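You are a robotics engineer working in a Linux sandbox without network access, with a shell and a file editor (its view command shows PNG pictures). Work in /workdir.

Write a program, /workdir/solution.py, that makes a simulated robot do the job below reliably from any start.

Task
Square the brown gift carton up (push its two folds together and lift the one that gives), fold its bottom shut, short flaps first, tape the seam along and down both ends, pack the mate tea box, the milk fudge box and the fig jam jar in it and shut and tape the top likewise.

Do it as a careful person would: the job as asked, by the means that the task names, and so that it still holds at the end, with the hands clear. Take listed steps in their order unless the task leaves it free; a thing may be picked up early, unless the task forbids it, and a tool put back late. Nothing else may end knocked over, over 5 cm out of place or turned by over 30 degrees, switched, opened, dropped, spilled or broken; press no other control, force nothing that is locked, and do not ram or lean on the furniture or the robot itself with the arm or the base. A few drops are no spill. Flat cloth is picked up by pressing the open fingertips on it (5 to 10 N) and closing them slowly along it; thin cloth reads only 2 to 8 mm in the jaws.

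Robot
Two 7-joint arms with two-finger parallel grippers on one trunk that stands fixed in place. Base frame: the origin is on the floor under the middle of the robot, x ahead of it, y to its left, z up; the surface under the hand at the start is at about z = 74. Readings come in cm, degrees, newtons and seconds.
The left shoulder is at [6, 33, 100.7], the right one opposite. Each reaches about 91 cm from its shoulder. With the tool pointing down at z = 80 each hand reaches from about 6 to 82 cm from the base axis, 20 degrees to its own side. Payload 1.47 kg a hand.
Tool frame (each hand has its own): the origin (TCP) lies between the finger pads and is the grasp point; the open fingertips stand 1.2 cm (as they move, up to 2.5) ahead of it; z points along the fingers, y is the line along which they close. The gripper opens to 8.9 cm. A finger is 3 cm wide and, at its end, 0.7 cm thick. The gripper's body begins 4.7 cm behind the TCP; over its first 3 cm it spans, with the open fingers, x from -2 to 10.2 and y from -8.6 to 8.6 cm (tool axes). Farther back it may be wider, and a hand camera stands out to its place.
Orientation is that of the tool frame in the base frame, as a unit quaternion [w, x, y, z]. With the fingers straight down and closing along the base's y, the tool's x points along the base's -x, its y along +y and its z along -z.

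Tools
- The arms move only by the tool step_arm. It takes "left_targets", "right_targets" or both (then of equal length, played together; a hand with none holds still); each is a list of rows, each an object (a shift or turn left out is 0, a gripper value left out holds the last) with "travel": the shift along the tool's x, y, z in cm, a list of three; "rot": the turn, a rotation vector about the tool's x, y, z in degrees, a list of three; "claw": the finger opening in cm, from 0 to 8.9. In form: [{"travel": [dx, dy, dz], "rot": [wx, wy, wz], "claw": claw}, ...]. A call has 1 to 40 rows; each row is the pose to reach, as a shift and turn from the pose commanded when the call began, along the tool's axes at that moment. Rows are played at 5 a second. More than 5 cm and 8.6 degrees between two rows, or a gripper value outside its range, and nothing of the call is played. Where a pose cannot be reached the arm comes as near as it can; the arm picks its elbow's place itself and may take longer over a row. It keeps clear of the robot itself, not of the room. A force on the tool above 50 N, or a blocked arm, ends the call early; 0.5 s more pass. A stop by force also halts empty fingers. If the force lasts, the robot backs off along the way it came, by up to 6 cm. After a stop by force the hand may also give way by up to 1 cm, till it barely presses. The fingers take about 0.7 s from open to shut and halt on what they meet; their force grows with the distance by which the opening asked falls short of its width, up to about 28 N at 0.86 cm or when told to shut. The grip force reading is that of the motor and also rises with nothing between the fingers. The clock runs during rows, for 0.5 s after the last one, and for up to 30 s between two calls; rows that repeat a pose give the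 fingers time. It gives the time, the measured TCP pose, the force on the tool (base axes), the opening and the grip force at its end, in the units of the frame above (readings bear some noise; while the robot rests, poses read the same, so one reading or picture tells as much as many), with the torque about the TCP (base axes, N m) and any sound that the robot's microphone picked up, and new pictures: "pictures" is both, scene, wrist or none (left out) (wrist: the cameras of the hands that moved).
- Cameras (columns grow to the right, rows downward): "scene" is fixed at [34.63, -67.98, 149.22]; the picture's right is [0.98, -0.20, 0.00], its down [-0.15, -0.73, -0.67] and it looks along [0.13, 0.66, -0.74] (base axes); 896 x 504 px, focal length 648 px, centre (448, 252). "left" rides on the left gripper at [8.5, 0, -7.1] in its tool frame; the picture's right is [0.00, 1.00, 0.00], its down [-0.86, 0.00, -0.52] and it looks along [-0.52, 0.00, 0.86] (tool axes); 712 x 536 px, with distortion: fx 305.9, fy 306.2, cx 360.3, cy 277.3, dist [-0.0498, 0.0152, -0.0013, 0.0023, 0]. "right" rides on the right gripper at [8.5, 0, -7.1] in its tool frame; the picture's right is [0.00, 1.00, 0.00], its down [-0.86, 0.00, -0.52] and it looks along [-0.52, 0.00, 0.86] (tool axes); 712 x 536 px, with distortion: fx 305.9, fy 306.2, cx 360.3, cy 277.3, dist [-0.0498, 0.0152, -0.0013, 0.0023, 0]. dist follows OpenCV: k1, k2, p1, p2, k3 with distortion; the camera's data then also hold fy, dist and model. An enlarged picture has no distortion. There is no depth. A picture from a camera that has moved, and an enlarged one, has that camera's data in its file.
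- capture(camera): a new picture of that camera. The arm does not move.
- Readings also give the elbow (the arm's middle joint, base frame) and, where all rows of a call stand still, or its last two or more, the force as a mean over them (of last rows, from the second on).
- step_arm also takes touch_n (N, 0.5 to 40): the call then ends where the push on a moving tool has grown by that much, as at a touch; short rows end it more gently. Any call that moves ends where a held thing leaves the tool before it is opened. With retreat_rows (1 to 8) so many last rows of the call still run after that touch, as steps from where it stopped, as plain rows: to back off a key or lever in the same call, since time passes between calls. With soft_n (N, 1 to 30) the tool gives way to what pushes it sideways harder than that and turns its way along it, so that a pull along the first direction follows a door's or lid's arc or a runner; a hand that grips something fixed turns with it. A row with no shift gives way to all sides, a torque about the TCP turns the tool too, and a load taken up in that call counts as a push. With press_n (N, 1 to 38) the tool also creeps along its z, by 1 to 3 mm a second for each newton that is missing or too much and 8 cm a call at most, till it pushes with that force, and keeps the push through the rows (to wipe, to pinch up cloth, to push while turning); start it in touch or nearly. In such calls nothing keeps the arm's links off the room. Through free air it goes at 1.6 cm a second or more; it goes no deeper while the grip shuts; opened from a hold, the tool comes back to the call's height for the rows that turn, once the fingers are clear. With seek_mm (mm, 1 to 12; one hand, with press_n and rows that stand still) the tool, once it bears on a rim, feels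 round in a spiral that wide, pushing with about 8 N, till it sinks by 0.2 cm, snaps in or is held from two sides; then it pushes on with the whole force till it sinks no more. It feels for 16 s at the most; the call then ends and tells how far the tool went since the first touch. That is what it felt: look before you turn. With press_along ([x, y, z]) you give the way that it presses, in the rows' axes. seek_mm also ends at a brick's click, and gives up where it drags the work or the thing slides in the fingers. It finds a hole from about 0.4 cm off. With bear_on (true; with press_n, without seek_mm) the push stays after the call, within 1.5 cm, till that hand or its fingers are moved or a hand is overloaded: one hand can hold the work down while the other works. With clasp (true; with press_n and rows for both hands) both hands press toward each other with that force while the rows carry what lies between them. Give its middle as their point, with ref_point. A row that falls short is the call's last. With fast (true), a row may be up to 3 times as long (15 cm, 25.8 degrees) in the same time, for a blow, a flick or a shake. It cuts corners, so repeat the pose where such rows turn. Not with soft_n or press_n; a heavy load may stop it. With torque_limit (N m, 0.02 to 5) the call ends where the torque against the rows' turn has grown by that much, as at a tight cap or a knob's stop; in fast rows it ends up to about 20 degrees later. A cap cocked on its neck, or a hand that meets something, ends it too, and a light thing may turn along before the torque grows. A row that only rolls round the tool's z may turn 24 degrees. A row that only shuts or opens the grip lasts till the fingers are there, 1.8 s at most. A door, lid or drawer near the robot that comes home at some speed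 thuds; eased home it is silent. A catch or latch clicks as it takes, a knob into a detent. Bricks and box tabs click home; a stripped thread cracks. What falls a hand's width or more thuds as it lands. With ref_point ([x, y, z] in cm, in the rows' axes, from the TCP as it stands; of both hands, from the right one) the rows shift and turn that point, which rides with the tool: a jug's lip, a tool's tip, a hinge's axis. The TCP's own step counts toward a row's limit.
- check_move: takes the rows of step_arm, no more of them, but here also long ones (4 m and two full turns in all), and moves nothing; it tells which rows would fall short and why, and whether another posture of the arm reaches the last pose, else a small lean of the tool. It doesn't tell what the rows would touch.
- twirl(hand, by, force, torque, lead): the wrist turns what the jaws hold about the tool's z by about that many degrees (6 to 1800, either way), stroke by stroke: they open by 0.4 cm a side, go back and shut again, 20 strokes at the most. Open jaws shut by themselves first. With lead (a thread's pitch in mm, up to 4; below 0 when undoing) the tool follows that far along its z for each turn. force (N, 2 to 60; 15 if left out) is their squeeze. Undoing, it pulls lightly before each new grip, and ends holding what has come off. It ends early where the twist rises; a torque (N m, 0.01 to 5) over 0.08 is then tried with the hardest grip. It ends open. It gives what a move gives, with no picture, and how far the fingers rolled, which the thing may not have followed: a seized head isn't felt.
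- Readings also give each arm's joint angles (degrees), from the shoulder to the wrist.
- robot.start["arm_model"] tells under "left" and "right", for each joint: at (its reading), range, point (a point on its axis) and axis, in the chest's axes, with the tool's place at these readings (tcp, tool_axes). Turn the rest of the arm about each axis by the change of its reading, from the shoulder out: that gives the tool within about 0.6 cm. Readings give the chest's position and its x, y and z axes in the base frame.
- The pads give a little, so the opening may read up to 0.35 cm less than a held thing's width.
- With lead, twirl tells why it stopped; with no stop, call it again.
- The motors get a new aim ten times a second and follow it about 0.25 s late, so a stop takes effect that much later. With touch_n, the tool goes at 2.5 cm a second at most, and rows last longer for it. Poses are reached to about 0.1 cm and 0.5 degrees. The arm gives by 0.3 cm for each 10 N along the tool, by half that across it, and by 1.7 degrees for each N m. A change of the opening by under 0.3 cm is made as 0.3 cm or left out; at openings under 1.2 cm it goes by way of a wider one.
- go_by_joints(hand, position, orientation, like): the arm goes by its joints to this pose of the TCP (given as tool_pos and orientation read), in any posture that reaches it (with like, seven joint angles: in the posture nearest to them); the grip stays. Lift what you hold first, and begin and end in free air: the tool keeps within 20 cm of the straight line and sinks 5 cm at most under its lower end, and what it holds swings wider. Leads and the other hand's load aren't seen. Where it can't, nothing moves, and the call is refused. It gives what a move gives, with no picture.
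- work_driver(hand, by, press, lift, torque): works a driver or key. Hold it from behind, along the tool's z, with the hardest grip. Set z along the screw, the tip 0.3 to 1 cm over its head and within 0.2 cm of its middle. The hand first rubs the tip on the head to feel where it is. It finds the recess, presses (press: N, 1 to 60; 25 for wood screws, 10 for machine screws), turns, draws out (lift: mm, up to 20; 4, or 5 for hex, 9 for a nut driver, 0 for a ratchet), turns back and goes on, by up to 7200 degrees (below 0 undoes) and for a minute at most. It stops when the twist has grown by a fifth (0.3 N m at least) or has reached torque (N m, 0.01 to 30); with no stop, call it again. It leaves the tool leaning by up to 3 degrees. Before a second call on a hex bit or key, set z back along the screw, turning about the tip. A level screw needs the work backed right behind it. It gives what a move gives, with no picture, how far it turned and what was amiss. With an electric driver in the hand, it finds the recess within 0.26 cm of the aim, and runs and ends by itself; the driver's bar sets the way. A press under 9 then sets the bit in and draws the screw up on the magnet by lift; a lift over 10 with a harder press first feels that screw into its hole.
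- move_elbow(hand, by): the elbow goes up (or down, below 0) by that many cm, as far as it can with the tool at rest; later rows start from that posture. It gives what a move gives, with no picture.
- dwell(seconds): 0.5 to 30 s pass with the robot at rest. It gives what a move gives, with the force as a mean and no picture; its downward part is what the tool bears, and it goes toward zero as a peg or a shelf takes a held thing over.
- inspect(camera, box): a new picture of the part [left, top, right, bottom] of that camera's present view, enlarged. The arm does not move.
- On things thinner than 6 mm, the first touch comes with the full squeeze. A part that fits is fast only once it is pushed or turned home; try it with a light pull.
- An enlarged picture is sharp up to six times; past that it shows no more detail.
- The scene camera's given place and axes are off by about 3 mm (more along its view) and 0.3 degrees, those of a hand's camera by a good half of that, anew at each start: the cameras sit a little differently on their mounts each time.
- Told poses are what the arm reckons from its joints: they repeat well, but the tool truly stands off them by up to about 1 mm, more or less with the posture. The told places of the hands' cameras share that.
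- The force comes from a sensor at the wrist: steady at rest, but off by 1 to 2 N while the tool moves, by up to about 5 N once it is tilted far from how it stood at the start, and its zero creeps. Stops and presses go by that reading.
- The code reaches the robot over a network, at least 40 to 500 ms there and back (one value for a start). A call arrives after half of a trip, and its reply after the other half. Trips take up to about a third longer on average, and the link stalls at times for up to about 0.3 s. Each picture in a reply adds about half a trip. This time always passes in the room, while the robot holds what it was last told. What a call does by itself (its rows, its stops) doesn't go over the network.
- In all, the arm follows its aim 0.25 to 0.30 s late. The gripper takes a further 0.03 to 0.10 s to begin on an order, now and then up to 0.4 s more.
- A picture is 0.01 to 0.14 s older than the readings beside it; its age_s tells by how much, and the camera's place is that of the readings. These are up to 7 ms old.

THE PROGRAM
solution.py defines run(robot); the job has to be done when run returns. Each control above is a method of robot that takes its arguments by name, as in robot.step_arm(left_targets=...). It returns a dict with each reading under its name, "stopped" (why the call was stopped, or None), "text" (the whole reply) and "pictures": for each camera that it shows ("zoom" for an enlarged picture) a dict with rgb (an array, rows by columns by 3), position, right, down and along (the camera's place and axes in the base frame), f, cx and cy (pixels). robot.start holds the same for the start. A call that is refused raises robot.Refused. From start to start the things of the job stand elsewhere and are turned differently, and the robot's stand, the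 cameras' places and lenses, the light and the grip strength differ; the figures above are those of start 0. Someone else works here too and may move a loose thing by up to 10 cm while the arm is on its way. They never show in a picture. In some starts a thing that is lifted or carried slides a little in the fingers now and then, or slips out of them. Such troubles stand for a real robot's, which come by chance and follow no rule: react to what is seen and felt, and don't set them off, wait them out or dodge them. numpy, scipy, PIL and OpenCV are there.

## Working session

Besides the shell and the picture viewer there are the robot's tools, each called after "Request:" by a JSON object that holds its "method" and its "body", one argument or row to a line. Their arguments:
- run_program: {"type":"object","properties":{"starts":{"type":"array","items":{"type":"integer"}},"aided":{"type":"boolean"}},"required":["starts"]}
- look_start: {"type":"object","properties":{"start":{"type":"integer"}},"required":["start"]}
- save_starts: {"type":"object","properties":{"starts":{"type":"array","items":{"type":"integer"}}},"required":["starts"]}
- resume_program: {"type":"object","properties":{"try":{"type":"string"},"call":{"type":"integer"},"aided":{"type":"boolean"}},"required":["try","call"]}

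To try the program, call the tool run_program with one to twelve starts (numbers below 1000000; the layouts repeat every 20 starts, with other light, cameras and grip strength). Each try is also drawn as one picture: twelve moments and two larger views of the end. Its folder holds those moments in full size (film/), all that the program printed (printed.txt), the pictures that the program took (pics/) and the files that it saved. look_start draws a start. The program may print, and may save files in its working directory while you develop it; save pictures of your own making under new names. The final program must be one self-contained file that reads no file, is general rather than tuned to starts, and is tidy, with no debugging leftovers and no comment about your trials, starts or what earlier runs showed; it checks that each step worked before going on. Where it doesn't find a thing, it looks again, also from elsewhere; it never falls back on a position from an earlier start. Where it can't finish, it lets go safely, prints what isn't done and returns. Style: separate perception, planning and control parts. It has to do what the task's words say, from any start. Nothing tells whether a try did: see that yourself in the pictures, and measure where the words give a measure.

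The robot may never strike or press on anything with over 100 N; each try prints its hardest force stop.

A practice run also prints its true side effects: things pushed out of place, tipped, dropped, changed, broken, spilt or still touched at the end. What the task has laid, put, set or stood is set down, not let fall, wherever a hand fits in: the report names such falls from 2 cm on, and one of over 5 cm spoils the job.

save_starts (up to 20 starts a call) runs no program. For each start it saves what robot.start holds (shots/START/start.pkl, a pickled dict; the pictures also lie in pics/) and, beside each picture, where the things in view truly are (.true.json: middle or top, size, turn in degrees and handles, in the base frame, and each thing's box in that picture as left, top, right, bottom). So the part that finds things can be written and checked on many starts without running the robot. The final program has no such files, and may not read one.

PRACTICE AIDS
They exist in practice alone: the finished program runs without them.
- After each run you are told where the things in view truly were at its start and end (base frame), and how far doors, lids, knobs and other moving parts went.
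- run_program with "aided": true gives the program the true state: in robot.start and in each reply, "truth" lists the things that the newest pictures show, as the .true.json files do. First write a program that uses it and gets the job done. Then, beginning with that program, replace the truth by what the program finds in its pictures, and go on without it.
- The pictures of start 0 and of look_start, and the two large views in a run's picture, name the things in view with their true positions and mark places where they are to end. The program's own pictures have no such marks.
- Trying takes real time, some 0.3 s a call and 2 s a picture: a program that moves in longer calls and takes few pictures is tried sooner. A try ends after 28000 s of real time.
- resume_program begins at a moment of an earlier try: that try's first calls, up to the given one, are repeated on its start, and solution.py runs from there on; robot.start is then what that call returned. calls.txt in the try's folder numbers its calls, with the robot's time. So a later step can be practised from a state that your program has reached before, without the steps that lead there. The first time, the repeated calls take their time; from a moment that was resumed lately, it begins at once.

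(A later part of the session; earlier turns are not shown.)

View /workdir/v/a.png

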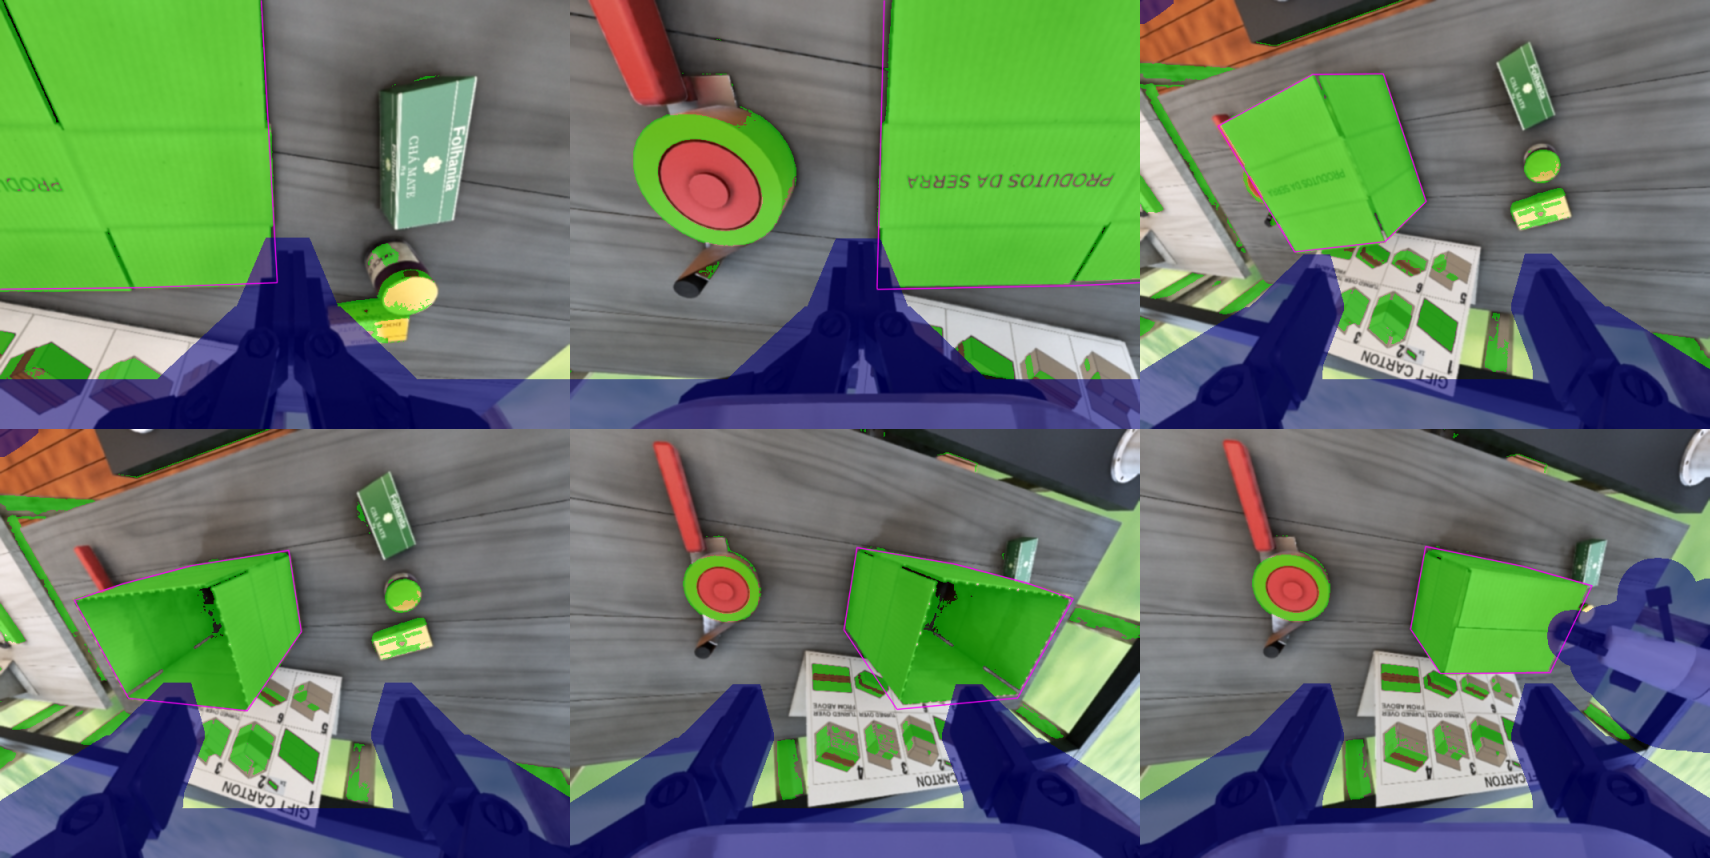

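```bash
cd /workdir && wc -l src/*.py dev/*.py
```

```text
   104 src/0_head.py
   269 src/1_see.py
   381 src/2_plan.py
   170 src/3_control.py
   582 src/4_job.py
    93 dev/base.py
    34 dev/caps.py
    21 dev/e1.py
    21 dev/e10.py
    24 dev/e2.py
    12 dev/e3.py
     5 dev/e4.py
     5 dev/e5.py
    23 dev/e6.py
     5 dev/e7.py
    15 dev/e8.py
    22 dev/e9.py
    55 dev/kin.py
    43 dev/m1.py
    32 dev/m2.py
    32 dev/m3.py
     9 dev/off.py
    42 dev/pics.py
    55 dev/shim.py
   144 dev/steps.py
    21 dev/t1.py
    25 dev/t2.py
    14 dev/t3.py
     4 dev/t4.py
    18 dev/t5.py
    28 dev/t6.py
    27 dev/t7.py
    32 dev/view.py
  2367 total
```

```bash
cd /workdir && cat src/0_head.py src/1_see.py
```

```text
"""Square up a flat carton, shut and tape its bottom, pack three goods, shut and tape its top.

Parts: geometry, perception (Eyes), planning (poses and postures), control (Rig), the job.
Lengths are in cm, angles in degrees, forces in N, all in the base frame.
"""
from collections import namedtuple

import cv2
import numpy as np
from scipy.optimize import minimize
from scipy.spatial.transform import Rotation

# ======================================================================================
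# Geometry and the sizes of things
# ======================================================================================
X, Y, Z = np.eye(3)
HANDS = ("left", "right")
SIDE = {"left": 1, "right": -1}
TABLE = 74.0
OPEN = 8.9
CAMERA_AT = np.array([8.5, 0.0, -7.1])  # in the tool's axes, as are its right, down and forward
CAMERA_AXES = np.array([[0, 1, 0], [-0.856, 0, -0.517], [-0.517, 0, 0.856]])

LONG, SHORT, WALL, FLAP, BOARD = 24.3, 17.4, 10.1, 8.45, 0.35  # crease to crease
DEPTH = 27.4  # over the open flaps
LYING = (SHORT + BOARD) / 2  # height of the walls' middle: on a long wall,
ON_FLAPS = WALL / 2 + 0.05 + FLAP  # on the open top flaps,
UPRIGHT = WALL / 2 + 0.25  # and on the shut bottom
CREASE = WALL / 2 + 0.05  # from the walls' middle to a long flap's crease
BOTTOM_UP, TOP_UP = ON_FLAPS + CREASE, UPRIGHT + CREASE  # heights of the end that is up

GOODS = {"tea box": (11.0, 5.0, 4.0), "fudge box": (9.5, 4.8, 3.0), "jam jar": (5.4, 5.4, 6.1)}

# The tape gun's axes: from the handle to the nose, toward the blade, and up as it lies.
GUN_HEIGHT = 2.9
GUN_ROLLER = np.array([10.6, -6.0, 0.0])  # from the hub of the roll
GUN_GRIP = np.array([-8.7, -2.7, 0.6])


class Trouble(Exception):
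    """A step did not go as it should."""


def sin(angle):
    return np.sin(np.radians(angle))


def cos(angle):
    return np.cos(np.radians(angle))


def unit(v):
    return np.asarray(v, float) / np.linalg.norm(v)


def turn(axis, angle):
    return Rotation.from_rotvec(unit(axis) * np.radians(angle)).as_matrix()


def tool_axes(z, x):
    """The tool's orientation with the fingers along z and the camera on the side of x."""
    z = unit(z)
    x = unit(x - z * (x @ z))
    return np.column_stack([x, np.cross(z, x), z])


def sweep(start, end, step):
    """Even steps after start, up to and with end."""
    return np.linspace(start, end, 2 + int(abs(end - start) / step))[1:]


class Pose(namedtuple("Pose", "p R claw", defaults=[None])):
    """Place and orientation of a TCP, and the opening of its fingers."""

    def moved(self, shift):
        return self._replace(p=self.p + shift)

    def opened(self, claw):
        return self._replace(claw=claw)


class Spot:
    """A place on the table and a heading: `along` is the thing's length, `across` its width."""

    def __init__(self, x, y, yaw):
        self.x, self.y, self.yaw = x, y, yaw
        self.along = np.array([cos(yaw), sin(yaw), 0])
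        self.across = np.array([sin(yaw), -cos(yaw), 0])

    def at(self, along=0.0, across=0.0, up=0.0):
        return np.array([self.x, self.y, TABLE + up]) + along * self.along + across * self.across

    def place(self, parts):
        """Points given along, to the left and up, in the base frame."""
        return [self.at() + part @ np.array([self.along, -self.across, Z]) for part in parts]

    def distance(self, other):
        return np.hypot(self.x - other.x, self.y - other.y)

    def __repr__(self):  #D
        return "(%.2f %.2f %.1f)" % (self.x, self.y, self.yaw)  #D


SITE = Spot(46, -18, 90)  # where both arms work on the carton best

# ======================================================================================
# Perception
# ======================================================================================
# Ranges of hue (degrees), saturation and brightness, with the table's grey as 0, 0 and 1.
COLOURS = {
    "card": [(26, 44, 0.24, 0.85, 0.15, 9)],
    "tape": [(22, 40, 0.58, 1, 0.4, 9)],
    "red": [(335, 360, 0.35, 1, 0.25, 9), (0, 12, 0.35, 1, 0.25, 9)],
    "green": [(75, 185, 0.13, 1, 0.12, 9)],
    "yellow": [(38, 70, 0.18, 1, 1.1, 9), (32.5, 70, 0.5, 1, 0.75, 9)],
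    "any": [(0, 360, 0.24, 1, 0.3, 9)],
}
GOOD_MATCH = 0.55


class View:
    """A hand camera's picture without its distortion, colour cast and the robot's own parts."""

    def __init__(self, picture, fingers, other_arm):
        K = np.array([[picture["f"], 0, picture["cx"]], [0, picture["fy"], picture["cy"]], [0, 0, 1]])
        self.focal = picture["f"]
        self.position = np.array(picture["position"], float)
        self.matrix = K @ np.array([picture["right"], picture["down"], picture["along"]])
        rgb = cv2.undistort(np.ascontiguousarray(picture["rgb"]), K, np.array(picture["dist"], float))
        rgb = cv2.GaussianBlur(rgb.astype(np.float32), (0, 0), 0.7)
        self.clear = self._unhidden(rgb.shape[:2], fingers, other_arm)
        self.rgb = rgb / self._table_grey(rgb)
        self.hsv = cv2.cvtColor(self.rgb, cv2.COLOR_RGB2HSV)
        self._fields = {}

    def _unhidden(self, size, fingers, other_arm):
        hidden = np.zeros(size, np.uint8)
        hidden[478:] = 1
        for piece in fingers:
            cv2.fillConvexPoly(hidden, cv2.convexHull(self.project(piece).astype(np.int32)), 1)
        for centre, radius in other_arm:
            depth = self.matrix[2] @ (centre - self.position)
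            if depth > 2 * radius:
                u, v = self.project(centre).astype(int)
                stretch = np.linalg.norm(centre - self.position) / depth
                cv2.circle(hidden, (u, v), int(radius * stretch * self.focal / depth), 1, -1)
        return cv2.dilate(hidden, np.ones((9, 9), np.uint8)) == 0

    def _table_grey(self, rgb):
        _, saturation, value = cv2.cvtColor(rgb, cv2.COLOR_RGB2HSV)[::4, ::4].transpose(2, 0, 1)
        plain = self.clear[::4, ::4] & (saturation < 0.22) & (value > 45) & (value < 215)
        return np.median(rgb[::4, ::4][plain], 0) if plain.sum() > 200 else np.float32(120)

    def project(self, points):
        seen = (points - self.position) @ self.matrix.T
        return seen[..., :2] / np.maximum(seen[..., 2:], 1.0)

    def ground(self, pixel, up):
        """Where a pixel's ray is at a height over the table."""
        ray = np.linalg.solve(self.matrix, [pixel[0], pixel[1], 1])
        return self.position + ray * (TABLE + up - self.position[2]) / min(ray[2], -0.05)

    def mask(self, colour):
        return self.clear & np.any([cv2.inRange(self.hsv, np.float32(r[::2]), np.float32(r[1::2]))
                                    for r in COLOURS[colour]], 0)

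    def field(self, colour, blur):
        """Per pixel, blurred: how much has that colour, and how much can be seen."""
        if (colour, blur) not in self._fields:
            layers = np.dstack([self.mask(colour), self.clear]).astype(np.float32)
            self._fields[colour, blur] = cv2.GaussianBlur(layers, (0, 0), blur, borderType=cv2.BORDER_CONSTANT)
        return self._fields[colour, blur]


def sample(image, pixels):
    """An image's values at pixels of any array shape; 0 outside."""
    flat = np.float32(pixels).reshape(1, -1, 2).clip(-9, 9999)
    values = cv2.remap(image, flat, None, cv2.INTER_LINEAR)
    return values.reshape(pixels.shape[:-1] + image.shape[2:])


def finger_pieces(pose, gap):
    """Convex pieces that cover a hand's fingers."""
    elbow = np.interp(gap, [0, 5.5, OPEN], [5.2, 7.6, 8.8])
    outline = [[(0, tip_length(gap)), (0.9, tip_length(gap)), (0, -3), (1.9, -3)],
               [(0, -1.5), (1.7, -1.5), (3.2, -3.6), (elbow - gap / 2, -6.7), (-1, -5)]]
    return [pose.p + np.array([[x, side * (gap / 2 + y), z] for y, z in piece for x in (-1.6, 1.6)]) @ pose.R.T
            for piece in outline for side in (-1, 1)]


def arm_balls(pose, joints):
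    """Balls that cover an arm, from its joints' places and its hand's pose."""
    corners = np.vstack([joints[[1, 3, 4, 6]], pose.p - 14 * pose.R[:, 2]])
    balls = [(a + (b - a) * k, 8) for a, b in zip(corners, corners[1:]) for k in np.linspace(0, 1, 8)]
    hand = [(0, 0, 0, 3.5), (0, 3.5, -1, 3), (0, -3.5, -1, 3), (0, 4, -6, 5), (0, -4, -6, 5),
            (0, 0, -10, 7), (9, 0, -8, 4), (6, 0, -12, 4)]
    return balls + [(pose.p + pose.R @ ball[:3], ball[3]) for ball in hand]


def block(along, left, up):
    return np.array([[a, b, c] for a in along for b in left for c in up], float)


def box(length, width, height):
    return block((-length / 2, length / 2), (-width / 2, width / 2), (0, height))


def disc(radius, *heights):
    return np.array([[radius * cos(a), radius * sin(a), z] for a in range(0, 360, 20) for z in heights])


# A thing as the cameras see it: its name, its colour, and its convex parts in its own axes.
Shape = namedtuple("Shape", "name colour parts")


def tube(angle):
    """The carton lying on a long wall, with its end walls risen to an angle."""
    low = block((-LONG / 2 - 0.1, LONG / 2 + 0.1), (-DEPTH / 2, DEPTH / 2), (0, BOARD))
    high = low + [-(SHORT - 0.7 * cos(angle)) * cos(angle), 0, SHORT * sin(angle)]
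    return Shape("carton", "card", [np.vstack([low, high])])


def standing(top, flaps=None):
    """The carton on end: shut at that height, or with its long flaps folded in by two angles."""
    points = box(LONG + BOARD, SHORT + BOARD, top + BOARD / 2)
    for side, angle in zip((1, -1), flaps or ()):
        edge = side * (SHORT / 2 + 0.15 - FLAP * sin(angle))
        points = np.vstack([points, block((-LONG / 2, LONG / 2), (edge,), (top + FLAP * cos(angle),))])
    return Shape("carton", "card", [points])


ON_ITS_SIDE = Shape("carton", "card", [
    block((-LONG / 2 - 0.2, LONG / 2 + 0.2), (-UPRIGHT, DEPTH / 2), (0, 2 * LYING))])
GUN = Shape("tape gun", "red", [
    disc(3.7, GUN_HEIGHT + 2.45), block((-18.8, -6.0), (-3.7, -1.5), (1.4, 4.4))])
LOOKS = {"tea box": Shape("tea box", "green", [box(*GOODS["tea box"])]),
         "fudge box": Shape("fudge box", "yellow", [box(*GOODS["fudge box"])]),
         "jam jar": Shape("jam jar", "yellow", [disc(2.6, 5.7, 6.1)])}


def outline_contrast(view, colour, points, reach):
    """How well a convex body's outline parts a colour from the rest, and how much of it shows."""
    corners = cv2.convexHull(np.float32(view.project(points)))[:, 0]
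    edges = np.roll(corners, -1, 0) - corners
    lengths = np.hypot(*edges.T) + 1e-6
    run = np.r_[0, np.cumsum(lengths)]
    at = (np.arange(72) + 0.5) / 72 * run[-1]
    index = np.searchsorted(run, at) - 1
    forward = edges[index] / lengths[index, None]
    pixels = corners[index] + forward * (at - run[index])[:, None]
    outward = reach * forward[:, ::-1] * [1, -1]
    inner, outer = sample(view.field(colour, 0.6 * reach), np.array([pixels - outward, pixels + outward]))
    return np.array([inner[:, 0] @ outer[:, 1] - outer[:, 0] @ inner[:, 1], inner[:, 1] @ outer[:, 1]]) / 72


def match(views, colour, parts, reach=2.5):
    """The contrast of the parts' outlines in all views, from 0 to 1 where they fit."""
    contrast, seen = np.mean([outline_contrast(view, colour, part, reach)
                              for view in views for part in parts], 0)
    return contrast / (0.9 * max(seen, 0.25) + 0.1)


def fit(views, colour, parts_at, guess, steps, reaches):
    """Vary the numbers that place some parts till their outlines fit: the numbers, the match."""
    for reach in reaches:
        simplex = guess + np.vstack([0 * steps, np.diag(steps * reach / 4)])
        result = minimize(lambda x: -match(views, colour, parts_at(x), reach), guess, method="Nelder-Mead",
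                          options={"initial_simplex": simplex, "xatol": 0.01 * reach, "fatol": 1, "maxfev": 250})
        guess = result.x
    return guess, -result.fun


def refine(views, shape, spot, reaches=(6, 2.5)):
    """The place near a spot where a shape fits best, and how well."""
    best, score = fit(views, shape.colour, lambda x: Spot(*x).place(shape.parts),
                      np.array([spot.x, spot.y, spot.yaw]), np.array([1.0, 1.0, 5.0]), reaches)
    return Spot(*best), score


def search(views, shape, yaws, allowed):
    """Try a shape all over the patches of its colour: the best place that is allowed, its match."""
    middle = shape.parts[0].mean(0)
    size = np.sqrt(np.ptp(shape.parts[0][:, :2], axis=0).prod())
    reach = float(np.clip(0.7 * size, 5, 14))
    trials = []
    for view in views:
        patches = (view.field(shape.colour, 2.0)[..., 0] > 0.5).astype(np.uint8)
        count, labels, stats, centres = cv2.connectedComponentsWithStats(patches)
        for label in range(1, count):
            pixel = np.linalg.norm(view.ground(centres[label], middle[2]) - view.position) / view.focal
            if not 0.3 < stats[label, cv2.CC_STAT_AREA] * (pixel / size) ** 2 < 8:
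                continue
            stride = max(2, int(0.3 * size / pixel))
            inside = np.argwhere(labels[::stride, ::stride] == label)[:, ::-1] * stride
            for seed in [centres[label], *inside]:
                x, y, _ = view.ground(seed, middle[2])
                trials += [Spot(*Spot(x, y, yaw).at(-middle[0], middle[1])[:2], yaw) for yaw in yaws]
    trials = sorted(filter(allowed, trials),
                    key=lambda spot: -match(views, shape.colour, spot.place(shape.parts), reach))
    found = [refine(views, shape, spot, (reach, 0.5 * reach, 2.5)) for spot in trials[:6]]
    return max((one for one in found if allowed(one[0])), key=lambda one: one[1], default=(None, 0))


def share(views, colour, points):
    """The share of some points that has a colour, of those that can be seen."""
    coloured, seen = np.sum([sample(view.field(colour, 0.7), view.project(points)).sum(0) for view in views], 0)
    return coloured / max(seen, 0.25 * len(points))


def free_room(views, flat):
    """Bounds of the bare table round the flat carton: near and far x, right and left y."""
    x, y = np.meshgrid(np.arange(18, 85, 0.5), np.arange(-65, 25, 0.5), indexing="ij")
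    points = np.dstack([x, y, np.full(x.shape, TABLE)])
    layers = np.array([sample(view.field("any", 1.5), view.project(points)) for view in views])
    seen = layers[..., 1] > 0.9
    offset = points - flat.at(-8.4)
    carton = (np.abs(offset @ flat.along) < 22.5) & (np.abs(offset @ flat.across) < DEPTH / 2 + 2)
    known = seen.any(0) & ~carton
    taken = known & ((layers[..., 0] > 0.5) | ~seen).all(0)
    floor = taken.sum(1) > 0.5 * np.maximum(known.sum(1), 20)
    near = x[floor & (x[:, 0] < flat.x), 0].max(initial=18)
    taken &= x > near + 2
    far = x[taken & (x > flat.x) & (np.abs(y - SITE.y) < 14)].min(initial=85) - 3
    beside = taken & (np.abs(x - np.clip(SITE.x, near + 10, far - 17)) < 14)
    return near, far, y[beside & (y < flat.y)].max(initial=-65), y[beside & (y > flat.y)].min(initial=25)


def on_table(right, left):
    return lambda spot: 15 < spot.x < 85 and right < spot.y < left


def seam_left(spot):
    """The same place of a two-ended thing, with its length pointing to the left."""
    return Spot(spot.x, spot.y, spot.yaw % 180)


def locate_carton(views, shape, expected):
    """Near where it is expected, else anywhere."""
    spot, score = refine(views, shape, expected, (12, 6, 2.5))
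    if score < GOOD_MATCH:
        spot, score = max((spot, score), search(views, shape, range(0, 180, 15), on_table(-50, 15)),
                          key=lambda one: one[1])
    return spot, score


def locate_tube(views, expected, angle):
    """The middle of the lying carton's lower wall, the angle of its end walls, and the match."""
    spot, _ = locate_carton(views, tube(angle), expected)
    if not 0 < spot.yaw % 360 < 180:
        spot = Spot(*spot.at(-SHORT * cos(angle))[:2], spot.yaw % 180)
    best, score = fit(views, "card", lambda x: Spot(*x[:3]).place(tube(np.clip(x[3], 1, 140)).parts),
                      np.array([spot.x, spot.y, spot.yaw % 360, angle + 1]), np.array([1, 1, 3, 5.0]),
                      (12, 6, 2.5, 2.5))
    return (Spot(*best[:3]), np.clip(best[3], 2, 140)), score


def locate_open(views, expected, top):
    """The carton on end, the angles of its near and far flap, and the match."""
    spot, _ = locate_carton(views, standing(top, (0, 0)), expected)
    best, score = fit(views, "card", lambda x: Spot(*x[:3]).place(standing(top, tuple(x[3:])).parts),
                      np.array([spot.x, spot.y, spot.yaw % 180, 0, 0]), np.array([1, 1, 3, 10, 10.0]),
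                      (12, 6, 2.5, 2.5))
    return (Spot(*best[:3]), best[3:]), score


def tape_cover(views, spot, top):
    """How much is taped of each 2 cm of the right end wall and the seam, from right to left."""
    across = np.linspace(-1.5, 1.5, 7)
    wall = [[spot.at(-LONG / 2 - 0.2, a, top - down + d) for a in across for d in (-0.4, 0, 0.4)]
            for down in (4.6, 3, 1.2)]
    seam = [[spot.at(along + d, a, top + 0.2) for a in across for d in (-0.5, 0, 0.5)]
            for along in range(-11, 12, 2)]
    return np.array([share(views, "tape", np.array(cell)) for cell in wall + seam])
```

```bash
cd /workdir && cat src/2_plan.py
```

```text
# ======================================================================================
# Planning: postures of the arms
# ======================================================================================
HAND_OUTLINE = np.array([[0, 0, 2.5], [0, 8.6, -6.7], [0, -8.6, -6.7], [11, 0, -8], [0, 0, -28]])


class Chain:
    """Kinematics of one arm, for many postures at once."""

    def __init__(self, start, hand):
        model = start["arm_model"][hand]
        chest = np.array(start["chest position"])
        self.zero = np.radians(model["at"])
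        self.limits = np.radians(model["range"]).T
        self.points = np.array(model["point"]) + chest
        self.axes = np.array([unit(axis) for axis in model["axis"]])
        self.tcp = np.array(model["tcp"]) + chest
        self.tool = Rotation.from_matrix(np.array(model["tool_axes"]).T).as_matrix()
        low, high = [-60, -70, -170, 20, -170, -80, -170], [170, 100, 170, 170, 170, 170, 170]
        self.seeds = np.radians(np.random.default_rng(1).uniform(low, high, (200, 7)))

    def forward(self, q):
        """TCP place and orientation, and a point on each joint's axis with that axis."""
        R, t = np.tile(np.eye(3), (len(q), 1, 1)), np.zeros((len(q), 3))
        points, axes = [], []
        for point, axis, angle in zip(self.points, self.axes, (q - self.zero).T):
            points.append(R @ point + t)
            axes.append(R @ axis)
            K, angle = np.cross(np.eye(3), axis), angle[:, None, None]
            R = R @ (np.eye(3) + np.sin(angle) * K + (1 - np.cos(angle)) * (K @ K))
            t = points[-1] - R @ point
        return R @ self.tcp + t, R @ self.tool, np.stack(points, 1), np.stack(axes, 1)

    def solve(self, pose, q, rounds):
        """Damped least squares from each q: postures, their misses, joints and Jacobians."""
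        for left_over in range(rounds, -1, -1):
            p, R, points, axes = self.forward(q)
            twist = Rotation.from_matrix(pose.R @ R.transpose(0, 2, 1)).as_rotvec()
            error = np.hstack([(pose.p - p) / 30, twist])
            miss = 30 * np.linalg.norm(error, axis=1)
            J = np.concatenate([np.cross(axes, p[:, None] - points) / 30, axes], 2)
            if not left_over or miss.max() < 0.02:
                return q, miss, points, J
            damped = J.transpose(0, 2, 1) @ J + 5e-4 * np.eye(6)
            step = (J @ np.linalg.solve(damped, error[..., None]))[..., 0]
            step *= 0.4 / np.maximum(0.4, np.abs(step).max(1))[:, None]
            q = np.clip(q + step, *self.limits)

    def aloft(self, pose, height):
        """The pose raised to a height, with the wrist at an easy distance from the shoulder."""
        pose = pose.moved(Z * max(0, TABLE + height - pose.p[2]))
        out = (pose.p - 24.7 * pose.R[:, 2] - self.points[1]) * [1, 1, 0]
        reach = np.linalg.norm(out)
        return pose.moved(out * (np.clip(reach, 27, 45) / reach - 1))

    def dip(self, now, goals):
        """How far the hand sinks toward the things on each joint move."""
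        lows = []
        for k in np.linspace(0, 1, 9):
            p, R, _, _ = self.forward(now + k * (goals - now))
            cloud = p[:, None] + HAND_OUTLINE @ R.transpose(0, 2, 1)
            off_table = (cloud[..., 0] > 70) | (np.abs(cloud[..., 1]) > 55)
            lows.append((cloud[..., 2] - 6 * off_table).min(1))
        return np.maximum(np.min([lows[0], lows[-1]], 0).clip(None, TABLE + 31) - np.min(lows, 0), 0)

    def postures(self, path, now, seeds=200):
        """Unlike postures to begin a path in, each with its score, the best first."""
        q, miss, _, _ = self.solve(path[0], np.vstack([now, self.seeds[:seeds]]), 50)
        first = q = q[miss < 0.1]
        if not len(q):
            return []
        worst = np.inf
        for pose in densified(path, 8, 15):
            q, miss, points, J = self.solve(pose, q, 6)
            arm = points[:, 2:6]
            to_limit = np.degrees(np.minimum(q - self.limits[0], self.limits[1] - q).min(1))
            sticks_out = np.minimum(arm[..., 1] - 46, 122 - arm[..., 2]).max(1)
            worst = np.minimum(worst, [
                1.5 * np.minimum(to_limit - 30, 0),
                2 * np.minimum(arm[..., 2].min(1) - TABLE - 20, 0),
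                0.4 * (points[:, 3, 2] - 130),
                100 * np.minimum(np.linalg.svd(J, compute_uv=False)[:, -1] - 0.25, 0),
                np.minimum(np.degrees(q[:, 5]) + 15, 0),
                -4 * np.maximum(sticks_out, 0),
                -0.06 * np.degrees(np.abs(q[:, [0, 2, 4]] - [1, 0, 0]).sum(1)),
                -300 * (miss > 0.2)])
        way = np.degrees(np.abs(first - now)) @ [1, 1, 1, 1, 0.5, 0.5, 0.2]
        dip = self.dip(now, first)
        scores = worst.sum(0) - 0.02 * way - 6 * dip
        chosen = []
        for index in np.argsort(-scores):
            if scores[index] > -250 and all(np.abs(first[index] - other).max() > 0.5 for _, other in chosen):
                chosen.append((scores[index], first[index]))
                if len(chosen) == 1: self.note = "%s dip%.0f %s %s" % (worst[:, index].round(), dip[index], np.degrees(first[index]).round(), np.degrees(q[index]).round())  #D
        return chosen


def between(a, b, count):
    """Even steps from pose a to pose b."""
    twist = Rotation.from_matrix(a.R.T @ b.R).as_rotvec()
    return [Pose(a.p + (b.p - a.p) * k, a.R @ Rotation.from_rotvec(twist * k).as_matrix(), b.claw)
            for k in np.arange(1, count + 1) / count]


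def steps_needed(a, b, step, twist):
    angle = np.degrees(Rotation.from_matrix(a.R.T @ b.R).magnitude())
    return max(1, int(np.ceil(np.linalg.norm(b.p - a.p) / step)), int(np.ceil(angle / twist)))


def densified(path, step, twist):
    poses = [path[0]]
    for a, b in zip(path, path[1:]):
        poses += between(a, b, steps_needed(a, b, step, twist))
    return poses


def per_hand(moments):
    """From a list of {hand: pose} to {hand: list of poses}."""
    return {hand: [moment[hand] for moment in moments] for hand in moments[0]}


# ======================================================================================
# Planning: poses of the hands
# ======================================================================================
def tip_length(gap):
    """How far the fingertips stand ahead of the TCP."""
    return 1.2 + 1.3 * np.sqrt(max(0.0, 1 - (gap / OPEN) ** 2))


def tip_at(point, R):
    """The pose that puts the lowest edge of the shut fingertips on a point."""
    return Pose(point - tip_length(0) * R[:, 2] + 0.7 * np.sign(R[2, 1]) * R[:, 1], R, 0)


def camera_pose(position, target, side=Y):
    """The pose that puts a hand's camera at a place, facing a point, its right toward a side."""
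    forward = unit(target - position)
    right = unit(side - forward * (forward @ side))
    R = Rotation.from_matrix(np.column_stack([right, np.cross(forward, right), forward]) @ CAMERA_AXES)
    return Pose(position - R.apply(CAMERA_AT), R.as_matrix(), OPEN)


def watch_pose(site, hand, nearer=0):
    """Out of the other arm's way, with the carton and this hand's end of it in view."""
    side = SIDE[hand]
    return camera_pose(site.at(side * (30 - nearer), -12, 50), site.at(side * (8 - nearer), 14))


def peek_pose(x, y):
    """Straight down on a place, with the hand on the robot's side of its camera."""
    return camera_pose(np.array([x, y, TABLE + 40]), np.array([x - 3, y - 3, TABLE]), -Y)


def overhead_pose(x, y):
    return camera_pose(np.array([x - 14, y, TABLE + 46]), np.array([x + 4, y, TABLE]))


def choose_site(near, far, right, left):
    """As near the best site as the table's edge and the things around allow."""
    x = max(min(SITE.x, far - 17.5), near + 10.5)
    return Spot(np.clip(x, 37, 50), np.clip((right + left) / 2 + 2, -21, -15), SITE.yaw)


class Opening:
    """Fingertip poses that shear the flat carton open while its lower long wall stays down."""

    def __init__(self, spot, angle, spare=0.0):
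        self.along, self.R = spot.along, tool_axes(-Z, -spot.across)
        self.left, self.right = (spot.at(along, 0, tip_length(0) + 0.1) - self.drift(angle)
                                 for along in (12.9 + spare, -29.7 - spare))

    def poses(self, angle, squeeze, furthest=0):
        furthest = max(angle, furthest)
        return {"left": self.prop(furthest, squeeze), "right": self.lift(angle, squeeze, furthest)}

    def drift(self, angle):
        """The carton slides to the right as it opens, which makes room for the left hand."""
        return -0.7 * SHORT * (1 - cos(min(angle, 90))) * self.along

    def prop(self, angle, squeeze):
        """The left finger stays at the left fold, leans clear of the wall, and leaves past 90."""
        held = min(angle, 90)
        lean = np.clip(0.9 * (held - 40), 0, None)
        R = turn(np.cross(self.along, Z), -lean) @ self.R
        climb = np.interp(held, [45, 85], [0, 2])
        tip = self.left - tip_length(0) * Z + self.drift(angle)
        tip = tip + (0.7 * sin(lean) + climb) * Z
        tip = tip - (squeeze + 0.7 * (1 - cos(lean)) + climb * cos(held) / sin(held)) * self.along
        tip = tip + np.clip(angle - 90, 0, 40) * (0.4 * self.along + 0.45 * Z)
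        return Pose(tip - tip_length(0) * R[:, 2], R, 0)

    def lift(self, angle, squeeze, furthest):
        """The right finger carries the right fold along its arc."""
        sink = np.interp(angle, [2, 10, 80, 110], [0.6, 0.68, 0.7, 0.8]) if angle >= furthest else 0.5
        arc = (17 * (1 - cos(angle)) + squeeze) * self.along + (17 * sin(angle) - sink) * Z
        return Pose(self.right + self.drift(furthest) + arc, self.R, 0)


class Clasp(namedtuple("Clasp", "middle axis up half tilt gap")):
    """The fingertips of both hands on two opposite walls; the axis points to the left hand."""

    def poses(self, out):
        poses = {}
        for hand, side in SIDE.items():
            R = tool_axes(-side * self.axis * cos(self.tilt) - self.up * sin(self.tilt), self.up)
            touch = self.middle + side * (self.half + out) * self.axis
            poses[hand] = Pose(touch - R @ [1.5, 0, tip_length(self.gap)], R, self.gap)
        return poses

    def raised(self, height):
        return self._replace(middle=self.middle + height * Z)


# A quarter roll away from the robot: the heights of the walls' middle before and after it,
# the clasped point (over that middle before and after it), the opening, the hands' first lean.
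Roll = namedtuple("Roll", "before after over_before over_after gap lead")
STAND_UP = Roll(LYING, ON_FLAPS, 2.5, 0.0, OPEN, 45)
LAY_DOWN = Roll(ON_FLAPS, LYING, 1.0, 2.5, 4.0, 45)
SET_UPRIGHT = Roll(LYING, UPRIGHT, 3.5, 2.0, 4.0, 58)


def roll_clasp(roll, spot, angle):
    """The clasp on the end walls with the carton rolled by an angle, just on the table."""
    R = turn(spot.along, angle)
    height = roll.before * cos(angle) + roll.after * sin(angle)
    middle = spot.at(up=height) + R @ (roll.over_before * Z - roll.over_after * spot.across)
    up = turn(spot.along, angle - roll.lead) @ Z
    return Clasp(middle, spot.along, up, LONG / 2, 33, roll.gap)


def top_clasp(spot, top, heading, width):
    """The clasp from above that carries the carton or turns it on the table."""
    return Clasp(spot.at(up=top - 2.5), turn(Z, heading) @ X, Z, width / 2, 58, 7.0)


def side_clasp(spot, top):
    """The clasp that carries the carton while its flaps stand up."""
    return Clasp(spot.at(up=top - 2.8), spot.along, Z, LONG / 2, 33, 7.0)


def swivel_strokes(spot, site, top, by):
    """Strokes of clasps that turn the shut carton by an angle, on either pair of walls."""
    strokes, yaw = [], spot.yaw
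    while abs(by) > 1:
        quarters = np.floor((yaw - (53 if by > 0 else 58)) / 90)
        heading, width = yaw - 90 * quarters, SHORT if quarters % 2 else LONG
        end = np.clip(heading + by, 55, 145)
        strokes.append([top_clasp(site if strokes else spot, top, heading, width)]
                       + [top_clasp(site, top, h, width) for h in sweep(heading, end, 7)])
        yaw, by = yaw + end - heading, by - end + heading
    return strokes


def short_flap_pose(spot, top, hand, angle):
    """A fingertip on the outer face of that hand's short flap, folded in by an angle."""
    inward = -SIDE[hand] * spot.along
    lean = np.interp(angle, [0, 90], [55, 35])
    R = tool_axes(inward * sin(lean) - Z * cos(lean), inward)
    normal = Z * sin(angle) - inward * cos(angle)
    tip = [[x, y, z] for x in (-1.5, 1.5) for y, z in ((0, 2.5), (0, 1.5))] @ R.T
    clear = 0.2 - ((tip - 2.5 * R[:, 2]) @ normal).min()
    crease = spot.at(up=top - 0.4) - LONG / 2 * inward
    point = crease + 6.3 * (inward * sin(angle) + Z * cos(angle)) + clear * normal
    return Pose(point - 2.5 * R[:, 2], R, 0)


def both_short_flaps_pose(spot, top):
    """The open right hand with a fingertip on each short flap, leaning off the near flap."""
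    R = tool_axes(-Z * cos(25) - spot.across * sin(25), -spot.across)
    return Pose(spot.at(0, -1.5, top + 0.06) - tip_length(OPEN) * R[:, 2], R, OPEN)


def long_flap_pose(spot, top, hand, angle, press=0.45, radius=FLAP, back=0.0):
    """A fingertip on a long flap: the left hand's on the near one, the right's on the far one."""
    side = SIDE[hand]
    along, lean = (9.5, 35) if hand == "left" else (-5.0, 30)
    R = tool_axes(-Z * cos(lean) - side * spot.along * sin(lean), -spot.across)
    across = -side * (SHORT / 2 - radius * sin(angle) + back)
    return tip_at(spot.at(along, across, top + radius * cos(angle) + 0.18 * sin(angle) - press), R)


def seam_pose(spot, top, press):
    """The left fingertip on the seam's left end, where it holds both flaps and the carton."""
    return long_flap_pose(spot, top, "left", 90, press, back=-0.25)


GUN_TOOL = tool_axes(X - Z, X)  # the tool's axes in the gun's


def gun_grasp(spot):
    G = turn(Z, spot.yaw)
    return Pose(spot.at(up=GUN_HEIGHT) + G @ GUN_GRIP, G @ GUN_TOOL)


def roller_pose(spot, along, up, lean):
    """The pose that puts the gun's roller on the seam's line, with the handle leaning left."""
    nose = -Z * cos(lean) - spot.along * sin(lean)
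    blade = Z * sin(lean) - spot.along * cos(lean)
    G = np.column_stack([nose, blade, np.cross(nose, blade)])
    return Pose(spot.at(along, 0, up) + G @ (GUN_GRIP - GUN_ROLLER), G @ GUN_TOOL)


def gun_ferry(grasp, spot, top):
    """From the gun's place up, rolled to nose down while high, to where the taping starts."""
    high, start = grasp.moved(34 * Z), roller_pose(spot, -18, top + 8, -25)
    return [high, Pose(high.p, high.R @ turn(Z, -80)), Pose(high.p, start.R), start]


def roller_place(pose):
    return pose.p + pose.R @ GUN_TOOL.T @ (GUN_ROLLER - GUN_GRIP)


def grasp_axes(heading, lean):
    """Fingers down, with the camera toward a heading and the wrist leaning that way."""
    toward = turn(Z, heading) @ X
    return tool_axes(-Z * cos(lean) - toward * sin(lean), toward)


# How each good is gripped (TCP height, lean), and its way in the carton: along, across,
# height of its foot, and the camera's heading from the seam's.
Stow = namedtuple("Stow", "grip lean way")
STOWS = {
    "tea box": Stow(3.1, 13, [(-2.6, 0.0, 13, 0), (-2.6, 0.0, 2.6, 0), (-5.7, 0.0, 2.6, 0)]),
    "fudge box": Stow(3.0, 8, [(4.2, -0.6, 13, 213), (4.2, -0.6, 6.4, 213), (5.9, -0.1, 6.4, 213),
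                               (5.9, -0.1, 2.6, 213)]),
    "jam jar": Stow(4.6, 15, [(-1.2, -1.3, 13, 325), (-1.2, -1.3, 6.4, 325), (0.5, -3.3, 6.4, 308),
                              (1.5, -4.9, 6.4, 288), (2.2, -5.1, 6.4, 270), (2.2, -5.1, 2.6, 270)]),
}


def stow_path(name, spot):
    """Over the flaps the hand leans toward its shoulder, which lengthens its reach."""
    stow = STOWS[name]
    path = [Pose(spot.at(along, across, up + stow.grip), grasp_axes(spot.yaw + heading, stow.lean))
            for along, across, up, heading in stow.way]
    return [Pose(path[0].p + 8.5 * Z, turn(-X - Y, 9) @ path[0].R)] + path


def clearance(pose, gap, obstacles):
    """How far the hand stays from blocks given as spot, length, width and height."""
    hand = np.vstack(finger_pieces(pose, gap) + [pose.p + HAND_OUTLINE[3:4] @ pose.R.T,
                                                 pose.p - 5.4 * pose.R[:, 0] - 8 * pose.R[:, 2]])
    gaps = [3.0]
    for spot, length, width, height in obstacles:
        offset = hand - spot.at()
        gaps.append(np.max([np.abs(offset @ spot.along) - length / 2,
                            np.abs(offset @ spot.across) - width / 2, offset[:, 2] - height], 0).min())
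    return min(gaps)


def good_grasp(name, good, heading):
    stow = STOWS[name]
    return Pose(good.at(up=stow.grip), grasp_axes(heading, stow.lean))


def good_ferry(chain, name, good, heading, spot, turning):
    """From a good's place up, and round in one sense or the other, to over the carton."""
    stow, entry = STOWS[name], stow_path(name, spot)[0]
    grasp = good_grasp(name, good, heading)
    high = chain.aloft(grasp, entry.p[2] - TABLE + 1)
    by = turning * ((turning * (spot.yaw + stow.way[0][3] - heading)) % 360)
    middle = chain.aloft(Pose((high.p + entry.p) / 2, turn(Z, by) @ grasp.R), 0).p
    round_about = [Pose(high.p + (middle - high.p) * k, turn(Z, by * k) @ grasp.R) for k in (1 / 3, 2 / 3, 1)]
    return [grasp.moved(8 * Z), high] + round_about + [entry]


def plan_pick(chain, now, name, good, spot, obstacles):
    """Headings of the camera and senses of turning for a good's way, the best first."""
    headings = range(0, 360, 30) if name == "jam jar" else (good.yaw, good.yaw + 180)
    plans = []
    for heading in headings:
        grasp = good_grasp(name, good, heading)
        room = clearance(grasp, GOODS[name][1] + 2.6, obstacles)
        for turning in (1, -1):
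            path = [chain.aloft(grasp, 39), grasp] + good_ferry(chain, name, good, heading, spot, turning)
            postures = chain.postures(path + stow_path(name, spot)[1:3], now, seeds=25)
            if postures:
                plans.append((postures[0][0] + 25 * min(room, 1.5), heading - good.yaw, turning))
    if VERBOSE: trace("   picks", np.round(sorted(plans, reverse=True)[:3]).tolist())  #D
    return [plan[1:] for plan in sorted(plans, reverse=True)]
```

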